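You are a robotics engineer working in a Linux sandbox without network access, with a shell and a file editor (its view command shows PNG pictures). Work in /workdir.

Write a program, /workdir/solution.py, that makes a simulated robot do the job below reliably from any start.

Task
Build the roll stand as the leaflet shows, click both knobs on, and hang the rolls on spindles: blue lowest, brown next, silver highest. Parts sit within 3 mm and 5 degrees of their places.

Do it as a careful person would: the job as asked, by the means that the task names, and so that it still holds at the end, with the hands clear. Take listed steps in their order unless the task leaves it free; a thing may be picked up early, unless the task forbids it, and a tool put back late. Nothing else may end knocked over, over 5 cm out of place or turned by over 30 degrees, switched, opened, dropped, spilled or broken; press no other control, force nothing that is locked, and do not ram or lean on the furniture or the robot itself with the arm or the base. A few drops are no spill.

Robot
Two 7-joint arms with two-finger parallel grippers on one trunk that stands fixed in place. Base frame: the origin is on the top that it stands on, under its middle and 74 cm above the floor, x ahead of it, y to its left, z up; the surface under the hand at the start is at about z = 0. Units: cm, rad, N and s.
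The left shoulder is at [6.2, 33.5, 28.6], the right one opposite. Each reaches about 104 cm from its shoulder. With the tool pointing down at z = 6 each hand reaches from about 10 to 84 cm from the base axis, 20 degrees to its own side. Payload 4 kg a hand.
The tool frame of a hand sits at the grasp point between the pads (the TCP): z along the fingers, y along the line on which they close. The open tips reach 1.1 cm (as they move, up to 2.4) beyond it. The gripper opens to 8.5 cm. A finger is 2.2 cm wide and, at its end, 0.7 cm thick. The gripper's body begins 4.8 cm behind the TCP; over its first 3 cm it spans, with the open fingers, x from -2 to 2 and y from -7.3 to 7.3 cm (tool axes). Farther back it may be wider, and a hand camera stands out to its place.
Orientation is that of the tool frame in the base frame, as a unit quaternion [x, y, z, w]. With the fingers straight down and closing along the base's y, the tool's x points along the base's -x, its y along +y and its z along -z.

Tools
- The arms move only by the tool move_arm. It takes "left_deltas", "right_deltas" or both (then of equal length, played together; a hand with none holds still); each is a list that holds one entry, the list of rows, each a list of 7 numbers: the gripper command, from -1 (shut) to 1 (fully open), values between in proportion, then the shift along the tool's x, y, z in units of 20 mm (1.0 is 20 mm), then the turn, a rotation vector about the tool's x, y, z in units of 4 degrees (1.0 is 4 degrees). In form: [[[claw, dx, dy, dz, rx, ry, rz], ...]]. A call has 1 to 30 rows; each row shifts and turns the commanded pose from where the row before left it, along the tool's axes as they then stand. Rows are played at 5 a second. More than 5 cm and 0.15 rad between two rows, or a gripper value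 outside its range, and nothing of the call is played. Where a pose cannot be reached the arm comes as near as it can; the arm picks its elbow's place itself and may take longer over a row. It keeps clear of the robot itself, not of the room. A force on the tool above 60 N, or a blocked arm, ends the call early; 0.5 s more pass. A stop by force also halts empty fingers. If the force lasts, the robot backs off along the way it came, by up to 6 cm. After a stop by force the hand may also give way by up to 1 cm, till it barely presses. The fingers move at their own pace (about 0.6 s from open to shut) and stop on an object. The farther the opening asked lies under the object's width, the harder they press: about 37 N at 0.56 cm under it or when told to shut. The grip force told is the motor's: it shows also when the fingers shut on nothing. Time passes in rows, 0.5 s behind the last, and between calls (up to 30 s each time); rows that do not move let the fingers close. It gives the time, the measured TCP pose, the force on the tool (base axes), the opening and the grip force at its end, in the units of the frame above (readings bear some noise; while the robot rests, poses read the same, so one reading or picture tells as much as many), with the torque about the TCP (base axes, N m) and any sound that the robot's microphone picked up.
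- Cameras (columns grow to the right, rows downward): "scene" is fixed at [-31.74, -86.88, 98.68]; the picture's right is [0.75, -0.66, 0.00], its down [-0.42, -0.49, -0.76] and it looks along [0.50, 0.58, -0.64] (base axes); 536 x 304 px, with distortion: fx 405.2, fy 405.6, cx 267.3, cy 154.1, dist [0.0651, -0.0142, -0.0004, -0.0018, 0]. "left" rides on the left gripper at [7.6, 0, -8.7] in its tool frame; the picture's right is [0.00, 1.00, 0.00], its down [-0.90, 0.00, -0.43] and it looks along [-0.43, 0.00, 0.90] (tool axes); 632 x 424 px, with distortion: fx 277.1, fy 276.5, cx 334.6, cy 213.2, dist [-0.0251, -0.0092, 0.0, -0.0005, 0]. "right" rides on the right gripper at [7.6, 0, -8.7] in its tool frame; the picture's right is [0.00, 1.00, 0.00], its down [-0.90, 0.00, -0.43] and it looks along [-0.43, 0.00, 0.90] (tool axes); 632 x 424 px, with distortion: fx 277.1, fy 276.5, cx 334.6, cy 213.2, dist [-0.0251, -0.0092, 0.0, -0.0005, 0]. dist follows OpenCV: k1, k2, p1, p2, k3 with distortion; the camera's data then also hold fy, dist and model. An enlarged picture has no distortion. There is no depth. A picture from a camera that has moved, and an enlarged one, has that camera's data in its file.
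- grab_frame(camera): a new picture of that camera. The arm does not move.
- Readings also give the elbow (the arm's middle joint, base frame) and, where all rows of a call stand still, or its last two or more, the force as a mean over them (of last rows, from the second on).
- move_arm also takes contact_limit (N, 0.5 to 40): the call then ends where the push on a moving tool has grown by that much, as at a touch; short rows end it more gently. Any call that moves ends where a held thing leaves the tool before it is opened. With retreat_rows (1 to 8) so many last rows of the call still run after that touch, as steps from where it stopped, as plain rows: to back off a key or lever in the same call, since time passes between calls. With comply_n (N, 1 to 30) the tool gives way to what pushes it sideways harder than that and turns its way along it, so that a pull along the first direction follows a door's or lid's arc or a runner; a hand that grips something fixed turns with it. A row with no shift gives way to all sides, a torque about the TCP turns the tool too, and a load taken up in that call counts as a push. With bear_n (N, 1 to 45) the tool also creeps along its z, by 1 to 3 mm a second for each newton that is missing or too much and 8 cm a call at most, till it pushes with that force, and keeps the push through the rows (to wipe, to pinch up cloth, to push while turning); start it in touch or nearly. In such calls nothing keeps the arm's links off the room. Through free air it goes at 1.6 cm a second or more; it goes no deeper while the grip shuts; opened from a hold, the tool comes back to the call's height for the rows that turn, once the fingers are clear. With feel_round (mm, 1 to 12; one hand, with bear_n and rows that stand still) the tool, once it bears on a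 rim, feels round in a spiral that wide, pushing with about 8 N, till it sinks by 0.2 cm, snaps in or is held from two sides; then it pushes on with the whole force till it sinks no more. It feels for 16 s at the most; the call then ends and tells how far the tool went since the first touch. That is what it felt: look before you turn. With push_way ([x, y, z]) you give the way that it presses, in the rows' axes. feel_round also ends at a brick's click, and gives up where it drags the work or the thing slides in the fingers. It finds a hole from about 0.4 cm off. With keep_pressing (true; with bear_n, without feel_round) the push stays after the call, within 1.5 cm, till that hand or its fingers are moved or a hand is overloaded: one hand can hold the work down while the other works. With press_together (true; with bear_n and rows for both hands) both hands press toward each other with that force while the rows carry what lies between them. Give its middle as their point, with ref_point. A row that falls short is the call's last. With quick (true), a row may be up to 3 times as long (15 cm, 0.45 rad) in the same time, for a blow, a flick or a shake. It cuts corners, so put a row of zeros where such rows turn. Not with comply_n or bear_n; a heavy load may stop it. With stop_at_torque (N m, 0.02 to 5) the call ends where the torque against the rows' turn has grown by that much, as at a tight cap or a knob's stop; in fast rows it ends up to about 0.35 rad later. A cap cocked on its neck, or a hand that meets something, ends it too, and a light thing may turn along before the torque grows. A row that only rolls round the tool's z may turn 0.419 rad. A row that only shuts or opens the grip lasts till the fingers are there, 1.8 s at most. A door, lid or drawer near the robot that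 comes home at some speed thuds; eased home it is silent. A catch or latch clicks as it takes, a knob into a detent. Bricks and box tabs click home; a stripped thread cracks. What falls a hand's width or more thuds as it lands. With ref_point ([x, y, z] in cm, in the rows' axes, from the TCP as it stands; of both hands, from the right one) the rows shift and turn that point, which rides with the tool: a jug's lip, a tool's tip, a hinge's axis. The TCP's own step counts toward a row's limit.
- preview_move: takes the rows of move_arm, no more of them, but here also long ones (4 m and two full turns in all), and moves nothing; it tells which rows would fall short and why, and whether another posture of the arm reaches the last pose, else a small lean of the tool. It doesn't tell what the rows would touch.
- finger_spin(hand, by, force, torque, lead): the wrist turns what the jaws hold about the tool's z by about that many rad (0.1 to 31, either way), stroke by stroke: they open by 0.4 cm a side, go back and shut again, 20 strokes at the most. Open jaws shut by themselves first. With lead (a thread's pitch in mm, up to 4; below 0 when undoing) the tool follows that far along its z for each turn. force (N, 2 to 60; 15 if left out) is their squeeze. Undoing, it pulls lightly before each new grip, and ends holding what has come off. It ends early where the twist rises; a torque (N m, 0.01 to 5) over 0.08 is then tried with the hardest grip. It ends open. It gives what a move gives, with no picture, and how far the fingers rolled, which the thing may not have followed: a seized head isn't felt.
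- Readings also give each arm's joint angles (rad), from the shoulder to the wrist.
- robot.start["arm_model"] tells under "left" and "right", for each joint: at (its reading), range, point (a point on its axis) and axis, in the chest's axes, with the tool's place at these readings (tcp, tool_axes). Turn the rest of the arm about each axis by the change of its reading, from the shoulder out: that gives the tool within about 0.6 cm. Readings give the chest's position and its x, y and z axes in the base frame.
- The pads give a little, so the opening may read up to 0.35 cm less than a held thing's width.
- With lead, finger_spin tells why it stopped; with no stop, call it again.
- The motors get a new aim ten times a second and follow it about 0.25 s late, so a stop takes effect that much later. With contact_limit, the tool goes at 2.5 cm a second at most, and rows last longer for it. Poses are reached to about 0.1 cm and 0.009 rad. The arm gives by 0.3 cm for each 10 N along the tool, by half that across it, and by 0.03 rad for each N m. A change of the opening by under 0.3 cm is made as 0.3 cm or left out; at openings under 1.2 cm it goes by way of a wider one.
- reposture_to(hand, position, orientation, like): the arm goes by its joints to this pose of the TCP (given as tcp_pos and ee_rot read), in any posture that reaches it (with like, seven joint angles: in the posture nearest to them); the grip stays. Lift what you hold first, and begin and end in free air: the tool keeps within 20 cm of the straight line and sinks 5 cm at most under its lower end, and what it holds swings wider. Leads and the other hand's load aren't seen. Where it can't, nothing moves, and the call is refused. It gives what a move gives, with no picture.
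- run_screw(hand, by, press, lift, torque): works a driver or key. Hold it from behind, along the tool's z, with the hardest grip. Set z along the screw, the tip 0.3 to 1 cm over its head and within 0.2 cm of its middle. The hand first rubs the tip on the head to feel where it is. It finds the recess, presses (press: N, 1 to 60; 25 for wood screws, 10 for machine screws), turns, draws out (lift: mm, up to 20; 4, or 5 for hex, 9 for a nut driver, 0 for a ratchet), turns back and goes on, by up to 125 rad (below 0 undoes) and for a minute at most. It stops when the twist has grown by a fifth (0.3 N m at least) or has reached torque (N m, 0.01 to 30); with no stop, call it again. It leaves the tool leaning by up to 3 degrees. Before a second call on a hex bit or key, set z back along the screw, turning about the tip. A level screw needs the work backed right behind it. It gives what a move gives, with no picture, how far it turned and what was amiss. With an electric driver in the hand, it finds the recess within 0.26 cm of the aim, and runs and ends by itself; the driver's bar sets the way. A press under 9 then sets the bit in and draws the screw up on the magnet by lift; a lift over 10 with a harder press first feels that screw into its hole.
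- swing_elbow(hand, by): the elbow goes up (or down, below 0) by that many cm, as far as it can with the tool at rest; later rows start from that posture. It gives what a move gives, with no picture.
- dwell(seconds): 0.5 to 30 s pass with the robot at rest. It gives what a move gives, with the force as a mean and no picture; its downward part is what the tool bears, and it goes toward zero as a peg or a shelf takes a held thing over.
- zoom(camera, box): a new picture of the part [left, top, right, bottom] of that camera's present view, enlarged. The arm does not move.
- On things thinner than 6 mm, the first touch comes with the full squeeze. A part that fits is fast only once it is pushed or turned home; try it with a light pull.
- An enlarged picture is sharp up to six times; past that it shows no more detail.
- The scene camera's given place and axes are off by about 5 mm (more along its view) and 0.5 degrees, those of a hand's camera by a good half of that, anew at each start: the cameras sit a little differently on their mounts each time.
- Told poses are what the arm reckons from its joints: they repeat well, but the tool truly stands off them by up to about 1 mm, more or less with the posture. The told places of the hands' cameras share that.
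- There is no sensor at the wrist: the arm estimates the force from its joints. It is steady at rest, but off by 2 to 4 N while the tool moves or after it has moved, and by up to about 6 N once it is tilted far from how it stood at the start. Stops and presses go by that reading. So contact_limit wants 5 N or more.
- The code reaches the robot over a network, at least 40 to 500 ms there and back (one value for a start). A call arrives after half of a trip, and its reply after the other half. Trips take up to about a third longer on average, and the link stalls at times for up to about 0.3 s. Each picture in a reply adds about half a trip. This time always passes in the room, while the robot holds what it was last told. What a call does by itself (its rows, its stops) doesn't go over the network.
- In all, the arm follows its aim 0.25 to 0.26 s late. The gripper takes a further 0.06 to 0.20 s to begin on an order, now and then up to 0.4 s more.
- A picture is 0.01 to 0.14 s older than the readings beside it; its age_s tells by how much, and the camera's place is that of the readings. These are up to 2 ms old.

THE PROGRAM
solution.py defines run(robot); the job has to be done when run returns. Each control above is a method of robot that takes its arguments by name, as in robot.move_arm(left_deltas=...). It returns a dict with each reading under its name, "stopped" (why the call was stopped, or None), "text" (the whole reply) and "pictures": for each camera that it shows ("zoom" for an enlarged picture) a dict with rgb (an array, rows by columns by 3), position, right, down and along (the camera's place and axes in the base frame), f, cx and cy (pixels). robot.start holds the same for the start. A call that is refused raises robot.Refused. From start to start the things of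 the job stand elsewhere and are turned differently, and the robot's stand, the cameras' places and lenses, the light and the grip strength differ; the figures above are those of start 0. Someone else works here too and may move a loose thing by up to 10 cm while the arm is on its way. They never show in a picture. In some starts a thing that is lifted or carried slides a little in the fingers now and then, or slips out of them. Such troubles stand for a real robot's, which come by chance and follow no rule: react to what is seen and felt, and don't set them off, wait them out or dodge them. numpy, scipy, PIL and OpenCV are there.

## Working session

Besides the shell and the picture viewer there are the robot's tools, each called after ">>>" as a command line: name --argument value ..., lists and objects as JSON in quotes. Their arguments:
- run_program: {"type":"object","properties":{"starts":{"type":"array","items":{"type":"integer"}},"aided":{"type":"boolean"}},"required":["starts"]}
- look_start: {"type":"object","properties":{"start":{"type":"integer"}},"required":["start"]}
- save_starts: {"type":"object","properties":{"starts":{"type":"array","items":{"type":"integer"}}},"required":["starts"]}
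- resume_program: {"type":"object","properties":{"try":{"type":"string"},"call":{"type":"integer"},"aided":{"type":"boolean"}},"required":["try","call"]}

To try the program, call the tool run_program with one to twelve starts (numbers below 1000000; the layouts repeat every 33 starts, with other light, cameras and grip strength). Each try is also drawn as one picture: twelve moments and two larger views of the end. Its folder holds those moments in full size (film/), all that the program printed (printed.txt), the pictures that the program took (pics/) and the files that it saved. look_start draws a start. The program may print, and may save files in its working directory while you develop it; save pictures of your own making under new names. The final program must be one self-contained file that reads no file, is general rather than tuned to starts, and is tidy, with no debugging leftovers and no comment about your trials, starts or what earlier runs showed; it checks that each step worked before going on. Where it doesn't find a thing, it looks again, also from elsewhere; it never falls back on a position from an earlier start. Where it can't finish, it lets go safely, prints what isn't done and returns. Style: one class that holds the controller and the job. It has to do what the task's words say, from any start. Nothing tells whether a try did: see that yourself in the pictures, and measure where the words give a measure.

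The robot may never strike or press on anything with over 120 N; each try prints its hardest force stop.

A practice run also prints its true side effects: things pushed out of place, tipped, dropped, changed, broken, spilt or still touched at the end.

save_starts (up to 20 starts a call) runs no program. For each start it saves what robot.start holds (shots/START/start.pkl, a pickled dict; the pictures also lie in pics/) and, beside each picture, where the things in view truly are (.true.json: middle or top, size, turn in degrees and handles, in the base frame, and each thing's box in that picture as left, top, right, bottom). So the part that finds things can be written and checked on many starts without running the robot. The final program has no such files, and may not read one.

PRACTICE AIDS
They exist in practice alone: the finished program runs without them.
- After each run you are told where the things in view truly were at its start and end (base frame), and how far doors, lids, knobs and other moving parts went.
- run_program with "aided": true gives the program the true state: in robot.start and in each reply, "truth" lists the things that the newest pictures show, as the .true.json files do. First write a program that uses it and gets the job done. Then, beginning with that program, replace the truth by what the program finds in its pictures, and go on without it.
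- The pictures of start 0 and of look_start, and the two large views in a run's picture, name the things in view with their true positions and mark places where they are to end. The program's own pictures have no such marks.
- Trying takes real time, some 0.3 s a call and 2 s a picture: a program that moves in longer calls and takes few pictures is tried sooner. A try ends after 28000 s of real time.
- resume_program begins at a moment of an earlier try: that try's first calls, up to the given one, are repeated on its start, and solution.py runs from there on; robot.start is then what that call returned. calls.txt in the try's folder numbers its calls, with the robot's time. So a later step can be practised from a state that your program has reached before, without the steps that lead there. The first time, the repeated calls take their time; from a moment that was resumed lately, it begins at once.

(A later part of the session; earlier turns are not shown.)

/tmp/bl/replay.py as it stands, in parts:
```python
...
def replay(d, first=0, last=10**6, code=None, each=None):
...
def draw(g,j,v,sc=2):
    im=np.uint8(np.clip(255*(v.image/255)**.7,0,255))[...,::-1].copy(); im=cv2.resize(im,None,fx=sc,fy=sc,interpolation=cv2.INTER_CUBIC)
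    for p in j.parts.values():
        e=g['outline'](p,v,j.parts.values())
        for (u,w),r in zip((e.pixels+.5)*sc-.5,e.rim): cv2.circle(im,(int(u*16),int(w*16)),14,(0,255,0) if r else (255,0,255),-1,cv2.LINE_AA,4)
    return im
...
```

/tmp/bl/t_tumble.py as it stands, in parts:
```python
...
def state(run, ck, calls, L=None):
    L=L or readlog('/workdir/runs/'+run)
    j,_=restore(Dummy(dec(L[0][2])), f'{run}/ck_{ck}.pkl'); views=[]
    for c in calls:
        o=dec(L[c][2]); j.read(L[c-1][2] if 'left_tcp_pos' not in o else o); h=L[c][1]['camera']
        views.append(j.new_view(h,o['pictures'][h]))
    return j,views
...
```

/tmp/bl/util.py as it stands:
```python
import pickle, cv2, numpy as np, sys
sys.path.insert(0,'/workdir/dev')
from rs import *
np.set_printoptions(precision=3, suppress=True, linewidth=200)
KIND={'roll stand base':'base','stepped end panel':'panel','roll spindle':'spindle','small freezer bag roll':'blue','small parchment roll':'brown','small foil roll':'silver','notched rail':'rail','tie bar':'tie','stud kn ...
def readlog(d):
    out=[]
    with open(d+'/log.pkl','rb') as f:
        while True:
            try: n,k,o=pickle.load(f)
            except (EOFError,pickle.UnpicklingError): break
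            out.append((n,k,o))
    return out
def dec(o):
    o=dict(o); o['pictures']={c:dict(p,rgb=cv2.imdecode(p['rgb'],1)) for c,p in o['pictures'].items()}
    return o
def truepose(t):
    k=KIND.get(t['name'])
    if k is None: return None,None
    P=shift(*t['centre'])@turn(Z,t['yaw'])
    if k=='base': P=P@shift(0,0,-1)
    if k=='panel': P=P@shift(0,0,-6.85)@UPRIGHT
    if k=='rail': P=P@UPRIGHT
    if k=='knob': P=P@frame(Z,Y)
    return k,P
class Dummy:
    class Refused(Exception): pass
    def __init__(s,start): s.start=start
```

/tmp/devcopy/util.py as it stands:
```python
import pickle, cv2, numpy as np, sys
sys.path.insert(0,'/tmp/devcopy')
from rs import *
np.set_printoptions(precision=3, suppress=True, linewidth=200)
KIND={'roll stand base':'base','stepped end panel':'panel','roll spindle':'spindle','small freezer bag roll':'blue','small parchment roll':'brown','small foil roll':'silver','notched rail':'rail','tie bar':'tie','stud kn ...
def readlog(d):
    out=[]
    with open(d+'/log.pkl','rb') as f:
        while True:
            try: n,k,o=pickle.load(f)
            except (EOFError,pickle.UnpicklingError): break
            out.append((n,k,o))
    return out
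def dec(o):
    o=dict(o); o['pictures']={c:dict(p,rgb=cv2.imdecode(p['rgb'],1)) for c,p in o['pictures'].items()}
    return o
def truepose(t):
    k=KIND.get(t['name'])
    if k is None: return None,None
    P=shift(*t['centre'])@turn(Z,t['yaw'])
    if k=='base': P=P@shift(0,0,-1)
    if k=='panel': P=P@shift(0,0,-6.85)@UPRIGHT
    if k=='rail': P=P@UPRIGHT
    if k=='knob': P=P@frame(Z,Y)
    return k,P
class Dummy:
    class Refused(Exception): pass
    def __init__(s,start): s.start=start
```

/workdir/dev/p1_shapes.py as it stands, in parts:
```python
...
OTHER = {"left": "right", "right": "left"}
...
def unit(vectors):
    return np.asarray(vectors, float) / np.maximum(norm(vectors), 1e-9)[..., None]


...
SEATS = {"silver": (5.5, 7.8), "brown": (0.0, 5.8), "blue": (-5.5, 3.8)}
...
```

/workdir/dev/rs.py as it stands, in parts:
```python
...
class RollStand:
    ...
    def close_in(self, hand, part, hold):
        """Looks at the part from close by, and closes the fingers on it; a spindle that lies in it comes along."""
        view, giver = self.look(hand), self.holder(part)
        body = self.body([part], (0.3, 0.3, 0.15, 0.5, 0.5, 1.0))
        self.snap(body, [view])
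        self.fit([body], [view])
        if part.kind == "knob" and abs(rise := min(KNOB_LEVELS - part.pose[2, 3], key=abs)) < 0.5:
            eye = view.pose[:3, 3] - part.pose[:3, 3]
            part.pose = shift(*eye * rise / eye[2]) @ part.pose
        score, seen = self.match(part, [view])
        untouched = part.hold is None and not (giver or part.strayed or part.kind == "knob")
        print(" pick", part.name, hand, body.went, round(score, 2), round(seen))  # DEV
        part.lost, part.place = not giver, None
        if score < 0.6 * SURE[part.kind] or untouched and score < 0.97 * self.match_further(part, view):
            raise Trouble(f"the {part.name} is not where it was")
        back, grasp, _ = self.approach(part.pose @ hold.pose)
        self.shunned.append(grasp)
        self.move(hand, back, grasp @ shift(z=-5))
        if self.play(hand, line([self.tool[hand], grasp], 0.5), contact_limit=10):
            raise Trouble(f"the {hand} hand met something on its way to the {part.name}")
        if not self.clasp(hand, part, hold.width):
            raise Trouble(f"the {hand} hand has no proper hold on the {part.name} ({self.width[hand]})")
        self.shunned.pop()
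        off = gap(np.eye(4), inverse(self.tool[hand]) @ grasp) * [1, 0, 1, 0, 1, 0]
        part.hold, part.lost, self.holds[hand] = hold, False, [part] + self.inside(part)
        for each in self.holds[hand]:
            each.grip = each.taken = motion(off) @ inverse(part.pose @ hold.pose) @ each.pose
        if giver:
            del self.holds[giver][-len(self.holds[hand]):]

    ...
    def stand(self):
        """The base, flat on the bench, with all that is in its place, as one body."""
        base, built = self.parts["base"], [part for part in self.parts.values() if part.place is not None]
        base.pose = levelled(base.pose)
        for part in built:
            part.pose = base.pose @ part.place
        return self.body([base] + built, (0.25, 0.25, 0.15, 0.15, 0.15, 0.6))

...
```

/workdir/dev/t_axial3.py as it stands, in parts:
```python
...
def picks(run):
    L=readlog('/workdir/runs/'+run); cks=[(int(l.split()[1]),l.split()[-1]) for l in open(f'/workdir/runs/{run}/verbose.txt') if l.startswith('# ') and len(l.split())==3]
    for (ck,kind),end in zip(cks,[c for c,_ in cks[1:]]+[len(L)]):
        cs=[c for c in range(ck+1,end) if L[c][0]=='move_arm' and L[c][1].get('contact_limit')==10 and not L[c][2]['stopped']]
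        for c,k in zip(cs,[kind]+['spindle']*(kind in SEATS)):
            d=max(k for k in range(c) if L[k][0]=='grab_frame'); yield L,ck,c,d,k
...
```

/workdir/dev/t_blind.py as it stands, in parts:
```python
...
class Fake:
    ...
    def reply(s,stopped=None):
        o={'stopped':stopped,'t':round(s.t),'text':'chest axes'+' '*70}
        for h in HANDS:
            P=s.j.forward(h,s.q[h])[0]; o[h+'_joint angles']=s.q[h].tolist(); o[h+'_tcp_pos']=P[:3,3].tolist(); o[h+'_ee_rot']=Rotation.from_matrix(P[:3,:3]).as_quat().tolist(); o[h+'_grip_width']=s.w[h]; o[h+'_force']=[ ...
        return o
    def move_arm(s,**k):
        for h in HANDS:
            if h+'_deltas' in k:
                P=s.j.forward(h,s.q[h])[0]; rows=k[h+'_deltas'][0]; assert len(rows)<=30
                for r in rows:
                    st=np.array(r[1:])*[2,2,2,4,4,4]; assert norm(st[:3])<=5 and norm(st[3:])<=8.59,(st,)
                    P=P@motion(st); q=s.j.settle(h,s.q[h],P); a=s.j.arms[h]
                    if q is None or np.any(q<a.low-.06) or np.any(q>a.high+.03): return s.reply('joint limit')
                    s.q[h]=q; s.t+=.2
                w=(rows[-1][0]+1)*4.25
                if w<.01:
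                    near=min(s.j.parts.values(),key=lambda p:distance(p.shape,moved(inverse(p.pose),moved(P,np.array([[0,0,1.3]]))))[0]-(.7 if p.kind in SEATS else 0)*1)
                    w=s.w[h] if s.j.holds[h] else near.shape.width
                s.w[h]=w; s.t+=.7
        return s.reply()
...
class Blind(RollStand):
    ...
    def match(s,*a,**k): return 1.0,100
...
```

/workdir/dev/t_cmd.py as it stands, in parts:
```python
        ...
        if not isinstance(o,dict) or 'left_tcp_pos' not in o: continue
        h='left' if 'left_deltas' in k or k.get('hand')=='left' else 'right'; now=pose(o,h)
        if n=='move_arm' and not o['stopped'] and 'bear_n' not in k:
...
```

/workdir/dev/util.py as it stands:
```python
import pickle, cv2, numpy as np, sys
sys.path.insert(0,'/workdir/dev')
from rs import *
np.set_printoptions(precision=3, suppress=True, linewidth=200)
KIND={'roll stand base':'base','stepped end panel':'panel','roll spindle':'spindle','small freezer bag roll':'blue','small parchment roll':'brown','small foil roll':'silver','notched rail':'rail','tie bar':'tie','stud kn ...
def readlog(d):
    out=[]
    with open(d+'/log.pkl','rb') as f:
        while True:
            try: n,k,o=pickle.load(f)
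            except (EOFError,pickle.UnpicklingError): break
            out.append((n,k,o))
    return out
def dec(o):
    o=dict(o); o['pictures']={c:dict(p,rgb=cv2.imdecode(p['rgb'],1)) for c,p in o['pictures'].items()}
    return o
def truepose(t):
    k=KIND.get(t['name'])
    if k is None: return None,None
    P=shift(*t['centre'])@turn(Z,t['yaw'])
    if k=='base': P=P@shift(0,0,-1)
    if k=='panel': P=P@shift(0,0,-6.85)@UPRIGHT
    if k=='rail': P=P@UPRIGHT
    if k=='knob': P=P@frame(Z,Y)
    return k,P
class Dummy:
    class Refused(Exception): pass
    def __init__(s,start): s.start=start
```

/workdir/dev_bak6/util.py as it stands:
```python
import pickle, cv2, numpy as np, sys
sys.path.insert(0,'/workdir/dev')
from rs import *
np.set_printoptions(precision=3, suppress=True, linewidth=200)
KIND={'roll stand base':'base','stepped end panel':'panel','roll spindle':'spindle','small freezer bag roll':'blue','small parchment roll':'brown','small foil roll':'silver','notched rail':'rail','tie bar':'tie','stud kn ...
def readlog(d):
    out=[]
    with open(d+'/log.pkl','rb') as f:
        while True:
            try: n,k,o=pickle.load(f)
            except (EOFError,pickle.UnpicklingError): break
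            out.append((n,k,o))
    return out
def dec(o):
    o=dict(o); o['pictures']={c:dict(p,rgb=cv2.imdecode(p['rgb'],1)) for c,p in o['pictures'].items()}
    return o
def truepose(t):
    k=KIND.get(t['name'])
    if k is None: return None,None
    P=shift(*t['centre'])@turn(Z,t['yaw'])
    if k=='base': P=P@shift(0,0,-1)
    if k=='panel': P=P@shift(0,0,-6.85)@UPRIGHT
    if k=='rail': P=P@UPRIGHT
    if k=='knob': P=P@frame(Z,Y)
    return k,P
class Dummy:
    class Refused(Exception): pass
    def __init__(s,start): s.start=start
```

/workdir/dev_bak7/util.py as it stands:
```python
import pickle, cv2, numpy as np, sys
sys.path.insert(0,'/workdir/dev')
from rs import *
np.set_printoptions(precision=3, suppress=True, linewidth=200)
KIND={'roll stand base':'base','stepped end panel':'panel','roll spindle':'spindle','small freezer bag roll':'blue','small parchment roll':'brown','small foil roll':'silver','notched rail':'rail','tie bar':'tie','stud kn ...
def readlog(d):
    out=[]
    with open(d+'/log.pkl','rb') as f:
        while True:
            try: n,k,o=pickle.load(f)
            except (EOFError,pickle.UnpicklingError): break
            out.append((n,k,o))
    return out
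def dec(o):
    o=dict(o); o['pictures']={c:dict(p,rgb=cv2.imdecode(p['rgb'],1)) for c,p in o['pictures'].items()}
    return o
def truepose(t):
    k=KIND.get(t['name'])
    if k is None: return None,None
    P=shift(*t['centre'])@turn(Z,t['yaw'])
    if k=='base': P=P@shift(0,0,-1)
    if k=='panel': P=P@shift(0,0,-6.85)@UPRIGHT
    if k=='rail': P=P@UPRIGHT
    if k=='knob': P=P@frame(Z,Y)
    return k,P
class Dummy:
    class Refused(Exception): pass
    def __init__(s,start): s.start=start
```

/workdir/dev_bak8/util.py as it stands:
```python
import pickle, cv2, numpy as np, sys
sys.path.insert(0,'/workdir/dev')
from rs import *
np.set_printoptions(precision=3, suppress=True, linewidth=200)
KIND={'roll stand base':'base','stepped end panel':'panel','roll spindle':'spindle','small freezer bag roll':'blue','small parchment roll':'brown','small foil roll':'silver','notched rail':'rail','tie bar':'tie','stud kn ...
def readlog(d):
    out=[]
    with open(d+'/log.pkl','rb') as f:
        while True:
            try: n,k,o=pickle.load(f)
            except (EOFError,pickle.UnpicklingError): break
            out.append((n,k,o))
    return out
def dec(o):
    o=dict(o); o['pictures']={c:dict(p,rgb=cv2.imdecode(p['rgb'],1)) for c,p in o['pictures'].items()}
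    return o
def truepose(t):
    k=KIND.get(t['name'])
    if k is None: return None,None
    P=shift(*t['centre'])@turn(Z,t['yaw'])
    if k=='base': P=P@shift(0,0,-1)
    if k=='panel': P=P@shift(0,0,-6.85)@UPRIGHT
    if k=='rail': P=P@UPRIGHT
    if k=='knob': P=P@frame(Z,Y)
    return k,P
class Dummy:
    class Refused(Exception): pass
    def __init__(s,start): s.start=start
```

>>> run_program --starts '[247,249,234,243]'

```text
start 247: the program ran to its end; ended at 1004 s after 471 calls; force stops 0; side effects: none; picture: runs/028_start247/film.png
truly, at the start (base frame, cm): roll stand base middle [31.2, 21.2, 1.0], turned -12.0 degrees; stepped end panel middle [37.6, 56.7, 8.9], turned -88.0 degrees; stepped end panel middle [42.3, 56.9, 8.9], turned -88.0 degrees; roll spindle middle [28.3, -10.8, 2.6], turned -92.0 degrees; small freezer bag roll middle [25.1, 56.2, 3.8], turned -88.0 degrees; roll spindle middle [33.1, -11.0, 2.6], turned -92.0 degrees; small parchment roll middle [32.4, 56.5, 3.9], turned -88.0 degrees; roll spindle middle [37.9, -11.1, 2.6], turned -92.0 degrees; small foil roll middle [10.7, 50.5, 2.4], turned 60.0 degrees; notched rail middle [48.4, -11.6, 2.5], turned -92.0 degrees; tie bar middle [43.2, -11.4, 2.3], turned -92.0 degrees; stud knob middle [23.8, -0.7, 2.1], turned 174.0 degrees; stud knob middle [9.9, -14.4, 1.1], turned 154.0 degrees; grey draining board middle [35.6, -11.1, 1.2], turned -92.0 degrees; grey draining board middle [29.1, 56.4, 1.8], turned -88.0 degrees; roll stand leaflet middle [62.5, 21.5, 13.3], turned -90.0 degrees
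truly, at the end (base frame, cm): roll stand base middle [31.2, 21.2, 1.0], turned -12.0 degrees; stepped end panel middle [20.1, 23.6, 8.9], turned -101.0 degrees; stepped end panel middle [42.2, 18.9, 8.9], turned -102.0 degrees; roll spindle middle [32.1, 26.7, 6.3], turned -12.0 degrees; small freezer bag roll middle [32.1, 26.8, 5.7], turned -12.0 degrees; roll spindle middle [31.4, 21.2, 8.3], turned -12.0 degrees; small parchment roll middle [31.1, 21.1, 7.7], turned -11.0 degrees; roll spindle middle [30.2, 15.8, 10.3], turned -12.0 degrees; small foil roll middle [30.1, 15.7, 9.7], turned 168.0 degrees; notched rail middle [33.0, 30.3, 4.7], turned 168.0 degrees; tie bar middle [29.3, 12.1, 15.1], turned -12.0 degrees; stud knob middle [40.3, 9.8, 16.6], turned 161.0 degrees; stud knob middle [18.3, 14.3, 16.6], turned 146.0 degrees; grey draining board middle [35.6, -11.1, 1.2], turned -92.0 degrees; roll stand leaflet middle [62.5, 21.5, 13.3], turned -90.0 degrees; grey draining board middle [29.1, 56.4, 1.8], turned -88.0 degrees
  (0.33 4.15 4.9)  (0.43 4.15 8.7)  (0.53 4.12 12.7)Trouble: the brown slipped out of the left hand.
Trouble: the spindle does not go into the roll.
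The stand is built and the three rolls hang on it.
2655 2378 1003.7

start 249: the program ran to its end; ended at 781 s after 392 calls; force stops 0; side effects: none; picture: runs/028_start249/film.png
truly, at the start (base frame, cm): roll stand base middle [35.2, 6.7, 1.0], turned -84.0 degrees; stepped end panel middle [44.5, 40.0, 8.9], turned -90.0 degrees; stepped end panel middle [49.2, 40.0, 8.9], turned -90.0 degrees; roll spindle middle [28.7, -27.9, 2.6], turned -91.0 degrees; small freezer bag roll middle [32.0, 49.3, 3.6], turned -93.0 degrees; roll spindle middle [33.5, -27.9, 2.6], turned -91.0 degrees; small parchment roll middle [39.3, 40.0, 3.9], turned -90.0 degrees; roll spindle middle [38.3, -28.0, 2.6], turned -91.0 degrees; small foil roll middle [15.7, 26.7, 1.7], turned 96.0 degrees; notched rail middle [48.8, -28.1, 2.5], turned -91.0 degrees; tie bar middle [43.6, -28.0, 2.3], turned -91.0 degrees; stud knob middle [17.7, -21.2, 1.1], turned -96.0 degrees; roll stand leaflet middle [62.5, 6.5, 13.3], turned -90.0 degrees; grey draining board middle [36.0, -28.0, 1.2], turned -91.0 degrees; grey draining board middle [36.0, 40.0, 1.8], turned -90.0 degrees
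truly, at the end (base frame, cm): roll stand base middle [35.2, 6.7, 1.0], turned -84.0 degrees; stepped end panel middle [36.3, -4.5, 8.9], turned 6.0 degrees; stepped end panel middle [34.1, 18.0, 8.9], turned 6.0 degrees; roll spindle middle [29.7, 6.4, 6.3], turned 96.0 degrees; small freezer bag roll middle [29.7, 6.2, 5.7], turned -84.0 degrees; roll spindle middle [35.3, 6.6, 8.3], turned -85.0 degrees; small parchment roll middle [35.1, 6.8, 7.7], turned 95.0 degrees; roll spindle middle [40.8, 7.1, 10.3], turned 96.0 degrees; small foil roll middle [40.8, 7.3, 9.7], turned 95.0 degrees; notched rail middle [26.1, 5.9, 4.7], turned -84.0 degrees; tie bar middle [44.5, 7.7, 15.1], turned -85.0 degrees; stud knob middle [43.5, 18.9, 16.6], turned -94.0 degrees; stud knob middle [45.7, -3.6, 16.6], turned 27.0 degrees; grey draining board middle [36.0, -28.0, 1.2], turned -91.0 degrees; roll stand leaflet middle [62.5, 6.5, 13.3], turned -90.0 degrees; grey draining board middle [36.0, 40.0, 1.8], turned -90.0 degrees
The stand is built and the three rolls hang on it.
2055 1835 781.1

start 234: the program ran to its end; ended at 899 s after 473 calls; force stops 0; side effects: none; picture: runs/028_start234/film.png
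truly, at the start (base frame, cm): roll stand base middle [32.1, -3.0, 1.0], turned 83.0 degrees; stepped end panel middle [37.4, 34.6, 8.9], turned -87.0 degrees; stepped end panel middle [42.1, 34.8, 8.9], turned -87.0 degrees; roll spindle middle [23.7, -37.0, 2.6], turned -90.0 degrees; small freezer bag roll middle [24.9, 33.9, 3.8], turned -87.0 degrees; roll spindle middle [28.5, -37.0, 2.6], turned -90.0 degrees; small parchment roll middle [32.2, 34.3, 3.9], turned -87.0 degrees; roll spindle middle [33.3, -37.0, 2.6], turned -90.0 degrees; small foil roll middle [10.9, 22.5, 2.5], turned -175.0 degrees; notched rail middle [43.8, -37.0, 2.5], turned -90.0 degrees; tie bar middle [38.6, -37.0, 2.3], turned -90.0 degrees; stud knob middle [4.5, -44.7, 1.1], turned 25.0 degrees; roll stand leaflet middle [58.1, -3.5, 13.3], turned -91.0 degrees; grey draining board middle [31.0, -37.0, 1.2], turned -90.0 degrees
truly, at the end (base frame, cm): roll stand base middle [33.3, 3.1, 1.0], turned 84.0 degrees; stepped end panel middle [32.2, -8.1, 8.9], turned -6.0 degrees; stepped end panel middle [34.5, 14.3, 8.9], turned -6.0 degrees; roll spindle middle [38.7, 2.3, 10.3], turned 84.0 degrees; small freezer bag roll middle [27.9, 3.6, 5.7], turned -96.0 degrees; roll spindle middle [28.0, 3.8, 6.3], turned 84.0 degrees; small parchment roll middle [33.3, 3.0, 7.7], turned -96.0 degrees; roll spindle middle [33.4, 3.1, 8.3], turned -96.0 degrees; small foil roll middle [38.9, 2.4, 9.7], turned -96.0 degrees; notched rail middle [24.2, 4.0, 4.7], turned -96.0 degrees; tie bar middle [42.7, 2.0, 15.1], turned -96.0 degrees; stud knob middle [41.5, -9.1, 16.6], turned 20.0 degrees; stud knob middle [43.9, 13.2, 16.6], turned 93.0 degrees; grey draining board middle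 [31.0, -37.0, 1.2], turned -90.0 degrees; roll stand leaflet middle [58.1, -3.5, 13.3], turned -91.0 degrees; grey draining board middle [28.9, 34.1, 1.8], turned -87.0 degrees
Trouble: the stand is not where it was.
The stand is built and the three rolls hang on it.
2382 2174 899.0

start 243: the program ran to its end; ended at 1081 s after 508 calls; force stops 0; side effects: none; picture: runs/028_start243/film.png
truly, at the start (base frame, cm): roll stand base middle [29.3, 11.2, 1.0], turned 98.0 degrees; stepped end panel middle [40.0, 52.0, 8.9], turned -71.0 degrees; stepped end panel middle [44.5, 53.5, 8.9], turned -71.0 degrees; roll spindle middle [28.7, -22.0, 2.6], turned -90.0 degrees; small freezer bag roll middle [28.2, 48.0, 3.8], turned -71.0 degrees; roll spindle middle [33.5, -22.0, 2.6], turned -90.0 degrees; small parchment roll middle [35.1, 50.3, 3.9], turned -71.0 degrees; roll spindle middle [38.3, -22.0, 2.6], turned -90.0 degrees; small foil roll middle [6.7, 47.6, 1.8], turned -72.0 degrees; notched rail middle [48.8, -22.0, 2.5], turned -90.0 degrees; tie bar middle [43.6, -22.0, 2.3], turned -90.0 degrees; stud knob middle [10.7, -9.4, 1.1], turned -162.0 degrees; stud knob middle [5.4, -19.8, 1.1], turned -63.0 degrees; roll stand leaflet middle [62.9, 12.4, 13.3], turned -89.0 degrees; grey draining board middle [36.0, -22.0, 1.2], turned -90.0 degrees; grey draining board middle [32.0, 49.2, 1.8], turned -71.0 degrees
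truly, at the end (base frame, cm): roll stand base middle [29.3, 11.2, 1.0], turned 98.0 degrees; stepped end panel middle [30.9, 0.1, 8.9], turned -172.0 degrees; stepped end panel middle [27.7, 22.4, 8.9], turned -171.0 degrees; roll spindle middle [34.7, 11.8, 6.3], turned -82.0 degrees; small freezer bag roll middle [34.9, 12.1, 5.7], turned -82.0 degrees; roll spindle middle [29.3, 11.2, 8.3], turned 98.0 degrees; small parchment roll middle [29.4, 11.3, 7.7], turned -82.0 degrees; roll spindle middle [23.8, 10.4, 10.3], turned 98.0 degrees; small foil roll middle [23.8, 10.5, 9.7], turned 98.0 degrees; notched rail middle [38.5, 12.6, 4.7], turned -82.0 degrees; tie bar middle [20.1, 9.8, 15.1], turned -82.0 degrees; stud knob middle [21.6, -1.3, 16.6], turned 177.0 degrees; stud knob middle [18.4, 21.0, 16.6], turned -50.0 degrees; grey draining board middle [36.0, -22.0, 1.2], turned -90.0 degrees; roll stand leaflet middle [62.9, 12.4, 13.3], turned -89.0 degrees; grey draining board middle [32.0, 49.2, 1.8], turned -71.0 degrees
Trouble: the stand is not where it was.
Trouble: no level way for the silver roll.
Trouble: no level way for the silver roll.
The stand is built and the three rolls hang on it.
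2954 2658 1080.9
```

```bash
cd /workdir; python3 meas.py <<'EOF'
247|31.2 21.2 -12|p 20.1 23.6 8.9 -101;p 42.2 18.9 8.9 -102;s 32.1 26.7 6.3 -12;U 32.1 26.8 5.7 -12;s 31.4 21.2 8.3 -12;B 31.1 21.1 7.7 -11;s 30.2 15.8 10.3 -12;F 30.1 15.7 9.7 168;r 33.0 30.3 4.7 168;t 29.3 12.1 15.1 -12;k 40.3 9.8 16.6 0;k 18.3 14.3 16.6 0
249|35.2 6.7 -84|p 36.3 -4.5 8.9 6;p 34.1 18.0 8.9 6;s 29.7 6.4 6.3 96;U 29.7 6.2 5.7 -84;s 35.3 6.6 8.3 -85;B 35.1 6.8 7.7 95;s 40.8 7.1 10.3 96;F 40.8 7.3 9.7 95;r 26.1 5.9 4.7 -84;t 44.5 7.7 15.1 -85;k 43.5 18.9 16.6 0;k 45.7 -3.6 16.6 0
234|33.3 3.1 84|p 32.2 -8.1 8.9 -6;p 34.5 14.3 8.9 -6;s 38.7 2.3 10.3 84;U 27.9 3.6 5.7 -96;s 28.0 3.8 6.3 84;B 33.3 3.0 7.7 -96;s 33.4 3.1 8.3 -96;F 38.9 2.4 9.7 -96;r 24.2 4.0 4.7 -96;t 42.7 2.0 15.1 -96;k 41.5 -9.1 16.6 0;k 43.9 13.2 16.6 0
243|29.3 11.2 98|p 30.9 0.1 8.9 -172;p 27.7 22.4 8.9 -171;s 34.7 11.8 6.3 -82;U 34.9 12.1 5.7 -82;s 29.3 11.2 8.3 98;B 29.4 11.3 7.7 -82;s 23.8 10.4 10.3 98;F 23.8 10.5 9.7 98;r 38.5 12.6 4.7 -82;t 20.1 9.8 15.1 -82;k 21.6 -1.3 16.6 0;k 18.4 21.0 16.6 0
EOF
for r in 247 234 243; do echo "== $r"; grep -B7 -A8 "Trouble" runs/028_start$r/verbose.txt | cut -c1-170; done; for r in 247 249 234 243; do tail -8 runs/028_start$r/verbose.txt | cut -c1-120; done
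```

```text
247 worst 3.3 mm, 1 deg | p0.7 p0.7 s2.8 U3.3 s2.1 B1.4 s1.5 F1.3 r1.6 t0.3 k0.5 k1.8
249 worst 2.4 mm, 1 deg | p0.5 p0.5 s2.4 U0.5 s1.5 B1.4 s1.9 F1.4 r1.2 t1.0 k1.5 k1.5
234 worst 2.7 mm, 0 deg | p0.7 p0.6 s2.5 U1.0 s2.3 B1.0 s1.1 F1.9 r0.8 t2.1 k1.1 k2.7
243 worst 2.0 mm, 1 deg | p0.9 p0.2 s1.9 U2.0 s0.5 B1.4 s0.8 F1.0 r1.4 t0.8 k1.0 k1.1
== 247
  hand [-0.   -0.02 -0.06 -0.75  0.09] 0.29 [0.04 0.08 0.02 0.04 0.  ] 0.15
  lower -0.06 [-0.4, -1.0, -0.4] False 0.27
  confirm silver 0.38 0.22 [-0.11  0.12 -0.    0.3  -0.18 -0.33]
  confirm spindle 1 0.26 0.23 [-0.14  0.14  0.04  0.3  -0.08 -0.15]
# 291 brown
brown left 2.04 613.7
 pick brown left [ 0.02 -0.05  0.04 -0.    0.16  0.12] 0.73 50
  (0.33 4.15 4.9)  (0.43 4.15 8.7)  (0.53 4.12 12.7)Trouble: the brown slipped out of the left hand.
stand 0.4 [-0.03  0.    0.08 -0.21 -0.11 -0.15]
brown 0.73 [32.5 56.6  3.9]
 examine brown 2 [0.72] [32.47 56.62  3.87] [ 0.04 -1.    0.  ]
brown left 1.98 686.8
 pick brown left [ 0.02 -0.03  0.16 -0.   -0.42 -0.13] 0.72 50
  (0.33 4.2 7.8)  (0.43 4.15 7.9)  (0.53 4.12 13.1)  hand [-0.   -0.01  0.17 -0.31 -0.02] 0.67
spindle right 1.68 721.9
 pick spindle 2 right [ 0.03 -0.03 -0.02 -0.    0.1   0.12] 0.43 33
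  hand [ 0.06  0.02 -0.09  0.14 -0.24] 0.31
  meet [34. 16. 25.] 0 15 90
  hand [-0.04  0.    0.12 -0.48 -0.17] 0.41 [ 0.04  0.02 -0.08  0.3  -0.38] 0.30
  hand [ 0.    0.    0.   -0.02 -0.03] 0.41 [-0.01  0.01 -0.   -0.09 -0.11] 0.30
  begun 0.57 0.56 stopped in row 6 (right hand): the force on the tool changed by as much as was asked; the commanded pose now lies on the row's line, as far along as the
Trouble: the spindle does not go into the roll.
stand 0.25 [ 0.07 -0.04  0.11 -0.23 -0.35 -0.1 ]
  meet [34. 16. 25.] 1 14 90
  hand [-0.33 -0.    0.42  0.42  0.01] 0.45 [ 0.05  0.   -0.08 -3.11 -0.14] 0.33
  hand [-0.    0.    0.    0.04 -0.01] 0.45 [-0.    0.01 -0.02 -0.08 -0.05] 0.33
  begun 0.59 0.6 None
  hand [-0.03 -0.01  0.05  0.34  0.14] 0.63 [-0.12 -0.   -0.1   0.61 -0.01] 0.16
  thread [-0.11 -0.08  0.4  -0.   -0.51 -0.13] [0.0, -1.6, 0.6]
  hang 35.0 0.3 831.6
== 234
  bore 0.77 0.96  bore 0.77 1.05 examine knob 2 2 [0.34 0.29 0.35 0.26 0.54 0.56 0.41 0.24 0.34 0.21 0.44 0.44 0.26 0.29] [ 18.64 -20.52   1.1 ] [ 0.06  1.   -0.  ]
  bore -0.16 0.92  bore 0.27 0.87# 43
knob right 10.83 110.9
 pick knob 2 right [-0.02 -0.04 -0.04 -0.   -0.25 -0.41] 0.51 12
  hand [ 0.03  0.07 -0.18  0.1   0.06] 0.51
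  bore 0.92 1.07  hand [ 0.03  0.06 -0.17  0.43  0.03] 0.30 [ 0.16 -0.49 -0.24 -0.03  0.57] 0.15
  stand 0.08
Trouble: the stand is not where it was.
  hand [ 0.03  0.06 -0.19  0.29  0.03] 0.33
stand 0.6 [ 6.29 -0.54  0.01 -0.   -0.11  0.31]
knob right 10.02 179.5
 pick knob 2 right [-0.1  -0.03 -0.03  0.   -0.18 -0.59] 0.47 12
  hand [-0.05  0.06 -0.18 -0.05  0.05] 0.51
  bore 0.92 0.91  hand [-0.02  0.05 -0.21  0.26  0.03] 0.31 [-0.07 -0.12  0.04 -0.02  0.1 ] 0.65
  stand 0.62
  hand [-0.06  0.06 -0.17  0.76  0.01] 0.26 [-0.01 -0.01  0.04 -0.03  0.03] 0.66
== 243
  hand [ 0.08 -0.01  0.1   0.86  0.01] 0.48 [ 0.08 -0.03 -0.14 -0.59 -0.05] 0.16
  thread [ 0.12  0.13  0.13 -0.    1.43  0.01] [-0.8, -0.2, -0.3]
  hang 57.0 0.3 544.7
  hand [-0.07 -0.01 -0.04 -1.9   0.06] 0.40 [ 0.18  0.08  0.08 -0.03 -0.01] 0.05
  stand 0.26
  hand [-0.03 -0.07 -0.21 -1.47  0.08] 0.39 [-0.13 -0.15 -0.06  0.06 -0.25] 0.05
  stand 0.13
Trouble: the stand is not where it was.
  hand [-0.01  0.04 -0.07 -1.44 -0.18] 0.38
  inside 0.24 [ 0.01  0.03 -0.51]
stand 0.31 [-0.11 -0.09  0.06 -0.21 -0.26 -0.08]
Trouble: no level way for the silver roll.
  hand [ 0.16 -0.04 -0.14 -0.11  0.26] 0.35
  inside 0.26 [ 0.01  0.07 -0.55]
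stand 0.3 [-0.02  0.02  0.03 -0.18 -0.24 -0.01]
Trouble: no level way for the silver roll.
  hand [-0.04  0.01  0.05  0.22  0.02] 0.36
  inside 0.26 [ 0.01  0.07 -0.56]
stand 0.3 [ 0.02 -0.02  0.04 -0.24 -0.23  0.03]
silver 0.39 [50.3 11.   1.9]
 examine silver 2 [0.4] [50.2  11.09  1.76] [-0.01  1.   -0.01]
spindle 1 0.3 [50.  11.   1.4]
 examine spindle 1 2 [0.34] [50.   11.11  1.19] [-0.    1.   -0.01]
silver left 4.42 735.0
# 460
  confirm silver 0.3 0.24 [-0.12  0.15 -0.01  0.19  0.06 -0.34]
  confirm spindle 1 0.29 0.31 [-0.15  0.15  0.14  0.19  0.12 -0.23]
  confirm brown 0.42 0.13 [ 0.02  0.07  0.02  0.03 -0.03  0.3 ]
  confirm spindle 2 0.33 0.29 [-0.18  0.11  0.02  0.03  0.42 -0.3 ]
  confirm blue 0.65 0.41 [ 0.2  -0.08  0.2   0.12 -0.72 -0.39]
  confirm spindle 3 0.34 0.26 [ 0.23 -0.03  0.05  0.12  0.14 -0.35]
The stand is built and the three rolls hang on it.
# 381
  confirm silver 0.27 0.47 [ 0.11 -0.21  0.39  0.05  0.04 -0.15]
  confirm spindle 3 0.37 0.28 [-0.25 -0.1  -0.03  0.05 -0.17 -0.06]
  confirm brown 0.57 0.16 [ 0.03  0.06 -0.05  0.03 -0.29 -0.36]
  confirm spindle 2 0.37 0.16 [-0.1  -0.07  0.01  0.03  0.19 -0.21]
  confirm blue 0.79 0.15 [ 0.03  0.03  0.1  -0.05 -0.24  0.13]
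  confirm spindle 1 0.31 0.2 [-0.18  0.04  0.01 -0.05  0.3   0.05]
The stand is built and the three rolls hang on it.
# 462
  confirm silver 0.26 0.44 [ 0.05 -0.19  0.36 -0.06 -0.14 -0.12]
  confirm spindle 1 0.3 0.31 [-0.29 -0.01 -0.04 -0.06 -0.18 -0.34]
  confirm brown 0.62 0.34 [ 0.16 -0.16 -0.14  0.15  0.53 -0.17]
  confirm spindle 3 0.34 0.1 [ 0.02  0.08  0.01  0.15 -0.01 -0.07]
  confirm blue 0.76 0.15 [ 0.09  0.02  0.1   0.06 -0.1   0.13]
  confirm spindle 2 0.34 0.18 [-0.08  0.11 -0.02  0.06  0.23  0.13]
The stand is built and the three rolls hang on it.
# 497
  confirm silver 0.28 0.36 [ 0.01 -0.17  0.27 -0.   -0.1  -0.34]
  confirm spindle 1 0.25 0.12 [-0.03 -0.11  0.01 -0.    0.02  0.  ]
  confirm brown 0.57 0.1 [ 0.03 -0.05  0.07 -0.03 -0.1   0.15]
  confirm spindle 2 0.41 0.17 [-0.03  0.13  0.06 -0.03  0.11 -0.05]
  confirm blue 0.67 0.28 [-0.01 -0.04  0.25 -0.09 -0.15 -0.03]
  confirm spindle 3 0.3 0.27 [-0.17  0.1   0.11 -0.09  0.29 -0.02]
The stand is built and the three rolls hang on it.
```

```bash
cd /workdir; cat > ends.txt <<'EOF'
027_start226|29.7 22.8 -102|p 32.1 33.8 8.9 168;p 27.4 11.7 8.9 168;s 35.1 21.6 6.3 -102;U 35.0 21.8 5.7 -102;s 29.7 22.6 8.3 -102;B 29.7 22.8 7.7 -101;s 24.3 23.8 10.3 -102;F 24.3 24.0 9.7 -101;r 38.8 20.8 4.7 -102;t 20.6 24.7 15.1 -102;k 18.2 13.7 16.6 0;k 22.9 35.7 16.6 0
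027_start204|28.6 21.6 -6|p 17.4 22.9 8.9 -96;p 39.9 20.3 8.9 -97;s 29.3 27.0 6.3 -7;U 29.4 27.1 5.7 173;s 28.6 21.6 8.3 -7;B 28.5 21.4 7.7 -7;s 27.8 16.1 10.3 173;F 27.9 16.2 9.7 -7;r 29.6 30.7 4.7 174;t 27.5 12.3 15.1 -7;k 38.8 10.9 16.6 0;k 16.3 13.6 16.6 0
027_start213|38.2 9.8 -92|p 37.8 -1.5 8.9 -2;p 38.4 21.1 8.9 -2;s 32.7 10.0 6.3 88;U 32.7 10.1 5.7 88;s 38.2 10.0 8.3 89;B 38.3 9.7 7.7 89;s 43.6 9.5 10.3 88;F 43.5 9.8 9.7 -92;r 29.0 10.1 4.7 -91;t 47.5 9.6 15.1 89;k 47.8 20.9 16.6 0;k 47.2 -1.8 16.6 0
027_start224|28.4 23.2 -178|p 17.1 22.9 8.9 -88;p 39.6 23.6 8.9 -88;s 28.2 28.7 6.3 2;U 28.1 28.8 5.7 2;s 28.5 23.2 8.3 2;B 28.5 23.0 7.7 2;s 28.5 17.7 10.3 2;F 28.5 17.8 9.7 2;r 28.0 32.4 4.7 -178;t 28.6 13.9 15.1 2;k 40.0 14.2 16.6 0;k 17.4 13.5 16.6 0
028_start247|31.2 21.2 -12|p 20.1 23.6 8.9 -101;p 42.2 18.9 8.9 -102;s 32.1 26.7 6.3 -12;U 32.1 26.8 5.7 -12;s 31.4 21.2 8.3 -12;B 31.1 21.1 7.7 -11;s 30.2 15.8 10.3 -12;F 30.1 15.7 9.7 168;r 33.0 30.3 4.7 168;t 29.3 12.1 15.1 -12;k 40.3 9.8 16.6 0;k 18.3 14.3 16.6 0
028_start249|35.2 6.7 -84|p 36.3 -4.5 8.9 6;p 34.1 18.0 8.9 6;s 29.7 6.4 6.3 96;U 29.7 6.2 5.7 -84;s 35.3 6.6 8.3 -85;B 35.1 6.8 7.7 95;s 40.8 7.1 10.3 96;F 40.8 7.3 9.7 95;r 26.1 5.9 4.7 -84;t 44.5 7.7 15.1 -85;k 43.5 18.9 16.6 0;k 45.7 -3.6 16.6 0
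028_start234|33.3 3.1 84|p 32.2 -8.1 8.9 -6;p 34.5 14.3 8.9 -6;s 38.7 2.3 10.3 84;U 27.9 3.6 5.7 -96;s 28.0 3.8 6.3 84;B 33.3 3.0 7.7 -96;s 33.4 3.1 8.3 -96;F 38.9 2.4 9.7 -96;r 24.2 4.0 4.7 -96;t 42.7 2.0 15.1 -96;k 41.5 -9.1 16.6 0;k 43.9 13.2 16.6 0
028_start243|29.3 11.2 98|p 30.9 0.1 8.9 -172;p 27.7 22.4 8.9 -171;s 34.7 11.8 6.3 -82;U 34.9 12.1 5.7 -82;s 29.3 11.2 8.3 98;B 29.4 11.3 7.7 -82;s 23.8 10.4 10.3 98;F 23.8 10.5 9.7 98;r 38.5 12.6 4.7 -82;t 20.1 9.8 15.1 -82;k 21.6 -1.3 16.6 0;k 18.4 21.0 16.6 0
EOF
cd dev; cat > t_bias.py <<'EOF'
from util import *
import sys
rows=[]
for line in open('/workdir/ends.txt'):
    run,b,rest=line.split('|')
    if sys.argv[1:] and not any(a in run for a in sys.argv[1:]): continue
    items=[(w[0],np.array(list(map(float,w[1:])))) for w in map(str.split,rest.split(';'))]; P=dict(items)
    pp=[v for k,v in items if k=='p']; mid=(pp[0][:2]+pp[1][:2]+np.array(list(map(float,b.split()[:2]))))/3; ex=unit(pp[1][:2]-pp[0][:2]); ey=np.array([-ex[1],ex[0]])
    if (P['t'][:2]-mid)@ey<0: ex,ey=-ex,-ey
    L=readlog('/workdir/runs/'+run); cks=[(int(l.split()[1]),l.split()[-1]) for l in open(f'/workdir/runs/{run}/verbose.txt') if l.startswith('# ')]+[(len(L),'')]
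    R=lambda o,h:Rotation.from_quat(o[h+'_ee_rot']).as_matrix()
    for (a,kind),(e,_) in zip(cks,cks[1:]):
        if kind not in SEATS: continue
        c=max(c for c in range(a,e-2) if L[c][0]=='move_arm' and L[c][1].get('contact_limit')==7 and L[c+2][0]=='move_arm' and L[c+2][1].get('contact_limit')==8)+2
        h='left' if 'left_deltas' in L[c][1] else 'right'; o=OTHER[h]; d=R(L[c][2],o).T@unit(np.subtract(L[c][2][h+'_tcp_pos'],L[c-2][2][h+'_tcp_pos']))
        z=max(c for c in range(a,e) if L[c][0]=='move_arm' and L[c][1].get('contact_limit')==7); Rz=R(L[z][2],o); d=(Rz@d)[:2]; cam=np.sign(Rz[:2,0]@d)
        F=P[dict(silver='F',brown='B',blue='U')[kind]]; s=min((v for k,v in items if k=='s'),key=lambda v:abs(v[2]-F[2]-.55)); nom=mid+ey*SEATS[kind][0]
        r=[(F[:2]-nom)@d,(s[:2]-nom)@d,(s[:2]-F[:2])@d,(F[:2]-nom)@ey,(s[:2]-nom)@ey,cam,Rz[:2,2]@ey]; rows.append((kind,r)); print(run[-3:],kind.ljust(6),o,np.array(r))
for k in SEATS:
    A=np.array([r for kk,r in rows if kk==k]); print(k,A.mean(0),A.std(0),'roll toward camera side',(A[:,0]*A[:,5]).mean().round(2),'rel',(A[:,2]*A[:,5]).mean().round(2))
EOF
python3 t_bias.py
```

```text
226 silver left [ 0.079 -0.118 -0.197  0.071  0.029  1.     0.882]
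226 brown  left [ 0.026 -0.17  -0.196  0.04  -0.002  1.     0.703]
226 blue   left [ 0.15  -0.025 -0.174  0.147  0.008  1.     0.452]
204 silver left [-0.109 -0.196 -0.088 -0.052  0.059  1.     0.778]
204 brown  left [ 0.111  0.033 -0.078  0.214  0.004  1.     0.702]
204 blue   left [-0.13  -0.043  0.086 -0.052  0.059 -1.     0.345]
213 silver right [ 0.133 -0.156 -0.29  -0.135 -0.027  1.     0.809]
213 brown  left [ 0.097 -0.201 -0.298  0.169  0.061  1.     0.578]
213 blue   left [ 0.156  0.056 -0.1    0.061  0.063  1.     0.234]
224 silver left [ 0.035  0.039  0.004 -0.065  0.035  1.     0.808]
224 brown  left [-0.121 -0.131 -0.011  0.237  0.037  1.     0.712]
224 blue   left [ 0.094 -0.003 -0.097 -0.072  0.031  1.     0.451]
247 silver left [-0.104 -0.184 -0.08   0.134  0.016  1.     0.711]
247 brown  left [ 0.039 -0.235 -0.274  0.144 -0.016  1.     0.57 ]
247 blue   left [ 0.245  0.224 -0.021 -0.139 -0.041  1.     0.343]
249 silver right [ 0.02  -0.179 -0.199  0.129  0.109  1.     0.81 ]
249 brown  left [ 0.076 -0.142 -0.217 -0.093  0.087  1.     0.578]
249 blue   left [-0.004 -0.203 -0.199 -0.026 -0.006  1.     0.453]
234 silver right [-0.123 -0.251 -0.127  0.109 -0.08   1.     0.808]
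234 brown  left [ 0.103 -0.006 -0.109 -0.023  0.066  1.     0.707]
234 blue   left [ 0.057 -0.153 -0.21   0.044  0.123  1.     0.456]
243 silver left [-0.065  0.007  0.072  0.048  0.063  1.     0.706]
243 brown  left [ 0.051 -0.033 -0.084 -0.108  0.005  1.     0.709]
243 blue   left [ 0.065 -0.207 -0.272 -0.166  0.074  1.     0.455]
silver [-0.017 -0.13  -0.113  0.03   0.025  1.     0.789] [0.09  0.095 0.109 0.095 0.054 0.    0.054] roll toward camera side -0.02 rel -0.11
brown [ 0.048 -0.111 -0.158  0.072  0.03   1.     0.657] [0.07  0.091 0.096 0.128 0.035 0.    0.064] roll toward camera side 0.05 rel -0.16
blue [ 0.079 -0.044 -0.123 -0.025  0.039  0.75   0.398] [0.106 0.136 0.108 0.099 0.049 0.661 0.078] roll toward camera side 0.11 rel -0.14
```

```bash
cd /workdir/dev; grep "^#" ../runs/028_start243/verbose.txt | tr '\n' ' '; cat t_fall.py; python3 - <<'EOF'
from t_tumble import *
run='028_start243'; L=readlog('/workdir/runs/'+run)
ck=[int(l.split()[1]) for l in open(f'/workdir/runs/{run}/verbose.txt') if l.startswith('# ') and 'silver' in l][0]
c=next(c for c in range(ck,len(L)) if L[c][0]=='move_arm' and L[c][1].get('contact_limit')==25)
cs=[k for k in range(ck,c) if L[k][0]=='grab_frame'][-2:]; print(cs)
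j,views=state(run,ck,cs,L)
cv2.imwrite('/workdir/pics/m1.png',np.hstack([replay.draw(globals(),j,v) for v in views]))
for v in views: print([(p.name,*np.round(j.match(p,[v]),2)) for p in j.stand().parts])
EOF
```

```text
# 0 # 42 panel # 69 panel # 93 rail # 115 tie # 158 knob # 197 knob # 234 silver # 376 brown # 440 blue # 497 """Kinematic dry run of taking fallen parts."""
from t_blind import *
def build(j,upto):
    for kind,place in j.steps[:upto]:
        part=j.spare(kind)[0]; part.place=place
        if kind in SEATS: j.spare('spindle')[0].place=shift(z=SAG)@place
    j.stand()
def case(a):
    what,n=a; out=io.StringIO(); t=time.time(); rng=np.random.default_rng(n)
    with contextlib.redirect_stdout(out):
        try:
            r,j=setup(n); j.look_inside=lambda *a:None
            k={'panel':rng.integers(2),'rail':2,'tie':3,'spindle':7,'both':7}[what]; build(j,k); kind,place=j.steps[k]
            part=j.spare(kind if what!='spindle' else what)[0]; part.strayed=True
            rest={'panel':shift(z=.6)@turn(X,180*rng.integers(2)),'rail':shift(z=.5),'tie':shift(z=1.4)@turn(X,90),'spindle':shift(z=.8),'both':shift(z=2.2)}[what]
            for _ in range(5000):
                up=2*(rng.random()<.3 and what=='panel' and k==0)
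                part.pose=(shift(*j.parts['base'].pose[:2,3],2) if up else shift(rng.uniform(12,52),rng.uniform(-35,35)))@turn(Z,rng.uniform(0,360))@rest@shift(*-part.shape.middle*[1,1,0])
                ob=j.obstacles('left',[part],alone=True); pts=moved(part.pose,part.shape.points[::4])
                if up or j.room(np.c_[pts+[0,0,.6],0*pts[:,0]],ob)>.5: break
            if what=='both':
                s=j.spare('spindle')[0]; s.pose=shift(z=-SAG)@part.pose@shift(rng.uniform(-6,6)); s.strayed=True
            print('AT',part.pose[:3,3].round(),round(heading(part.pose[:3,0])))
            (j.hang if kind in SEATS else j.fit_on)(kind,place); res='OK'
        except Trouble as e: res='TROUBLE '+str(e)
        except Exception: res=traceback.format_exc()[-700:]
    L=out.getvalue().splitlines(); open(f'/tmp/fall_{what}{n}.txt','w').write(out.getvalue())
    return f"{what} {n} {res} t={r.t:.0f} cpu={time.time()-t:.0f} | "+' ; '.join(' '.join(l.split()) for l in L if l.startswith(('AT','  meet','  hang')) or l.split()[0] in SHAPES)
if __name__=='__main__':
    with Pool(2) as p:
        for s in p.imap(case,[(w,int(n)) for w in sys.argv[1].split(',') for n in sys.argv[2:]]): print(s,flush=True)
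[280, 282]
[('base', np.float64(0.05), np.float64(26.5)), ('tie', np.float64(0.03), np.float64(45.93)), ('rail', np.float64(0.38), np.float64(20.58)), ('panel 1', np.float64(0.2), np.float64(56.79)), ('panel 2', np.float64(0.0), np.float64(0.0)), ('knob 1', np.float64(0.0), np.float64(0.0)), ('knob 2', np.float64(0.02), np.float64(1.05))]
[('base', np.float64(0.05), np.float64(28.5)), ('tie', np.float64(0.22), np.float64(12.66)), ('rail', np.float64(0.22), np.float64(13.32)), ('panel 1', np.float64(0.05), np.float64(32.25)), ('panel 2', np.float64(0.0), np.float64(0.0)), ('knob 1', np.float64(0.0), np.float64(0.0)), ('knob 2', np.float64(0.0), np.float64(0.0))]
```

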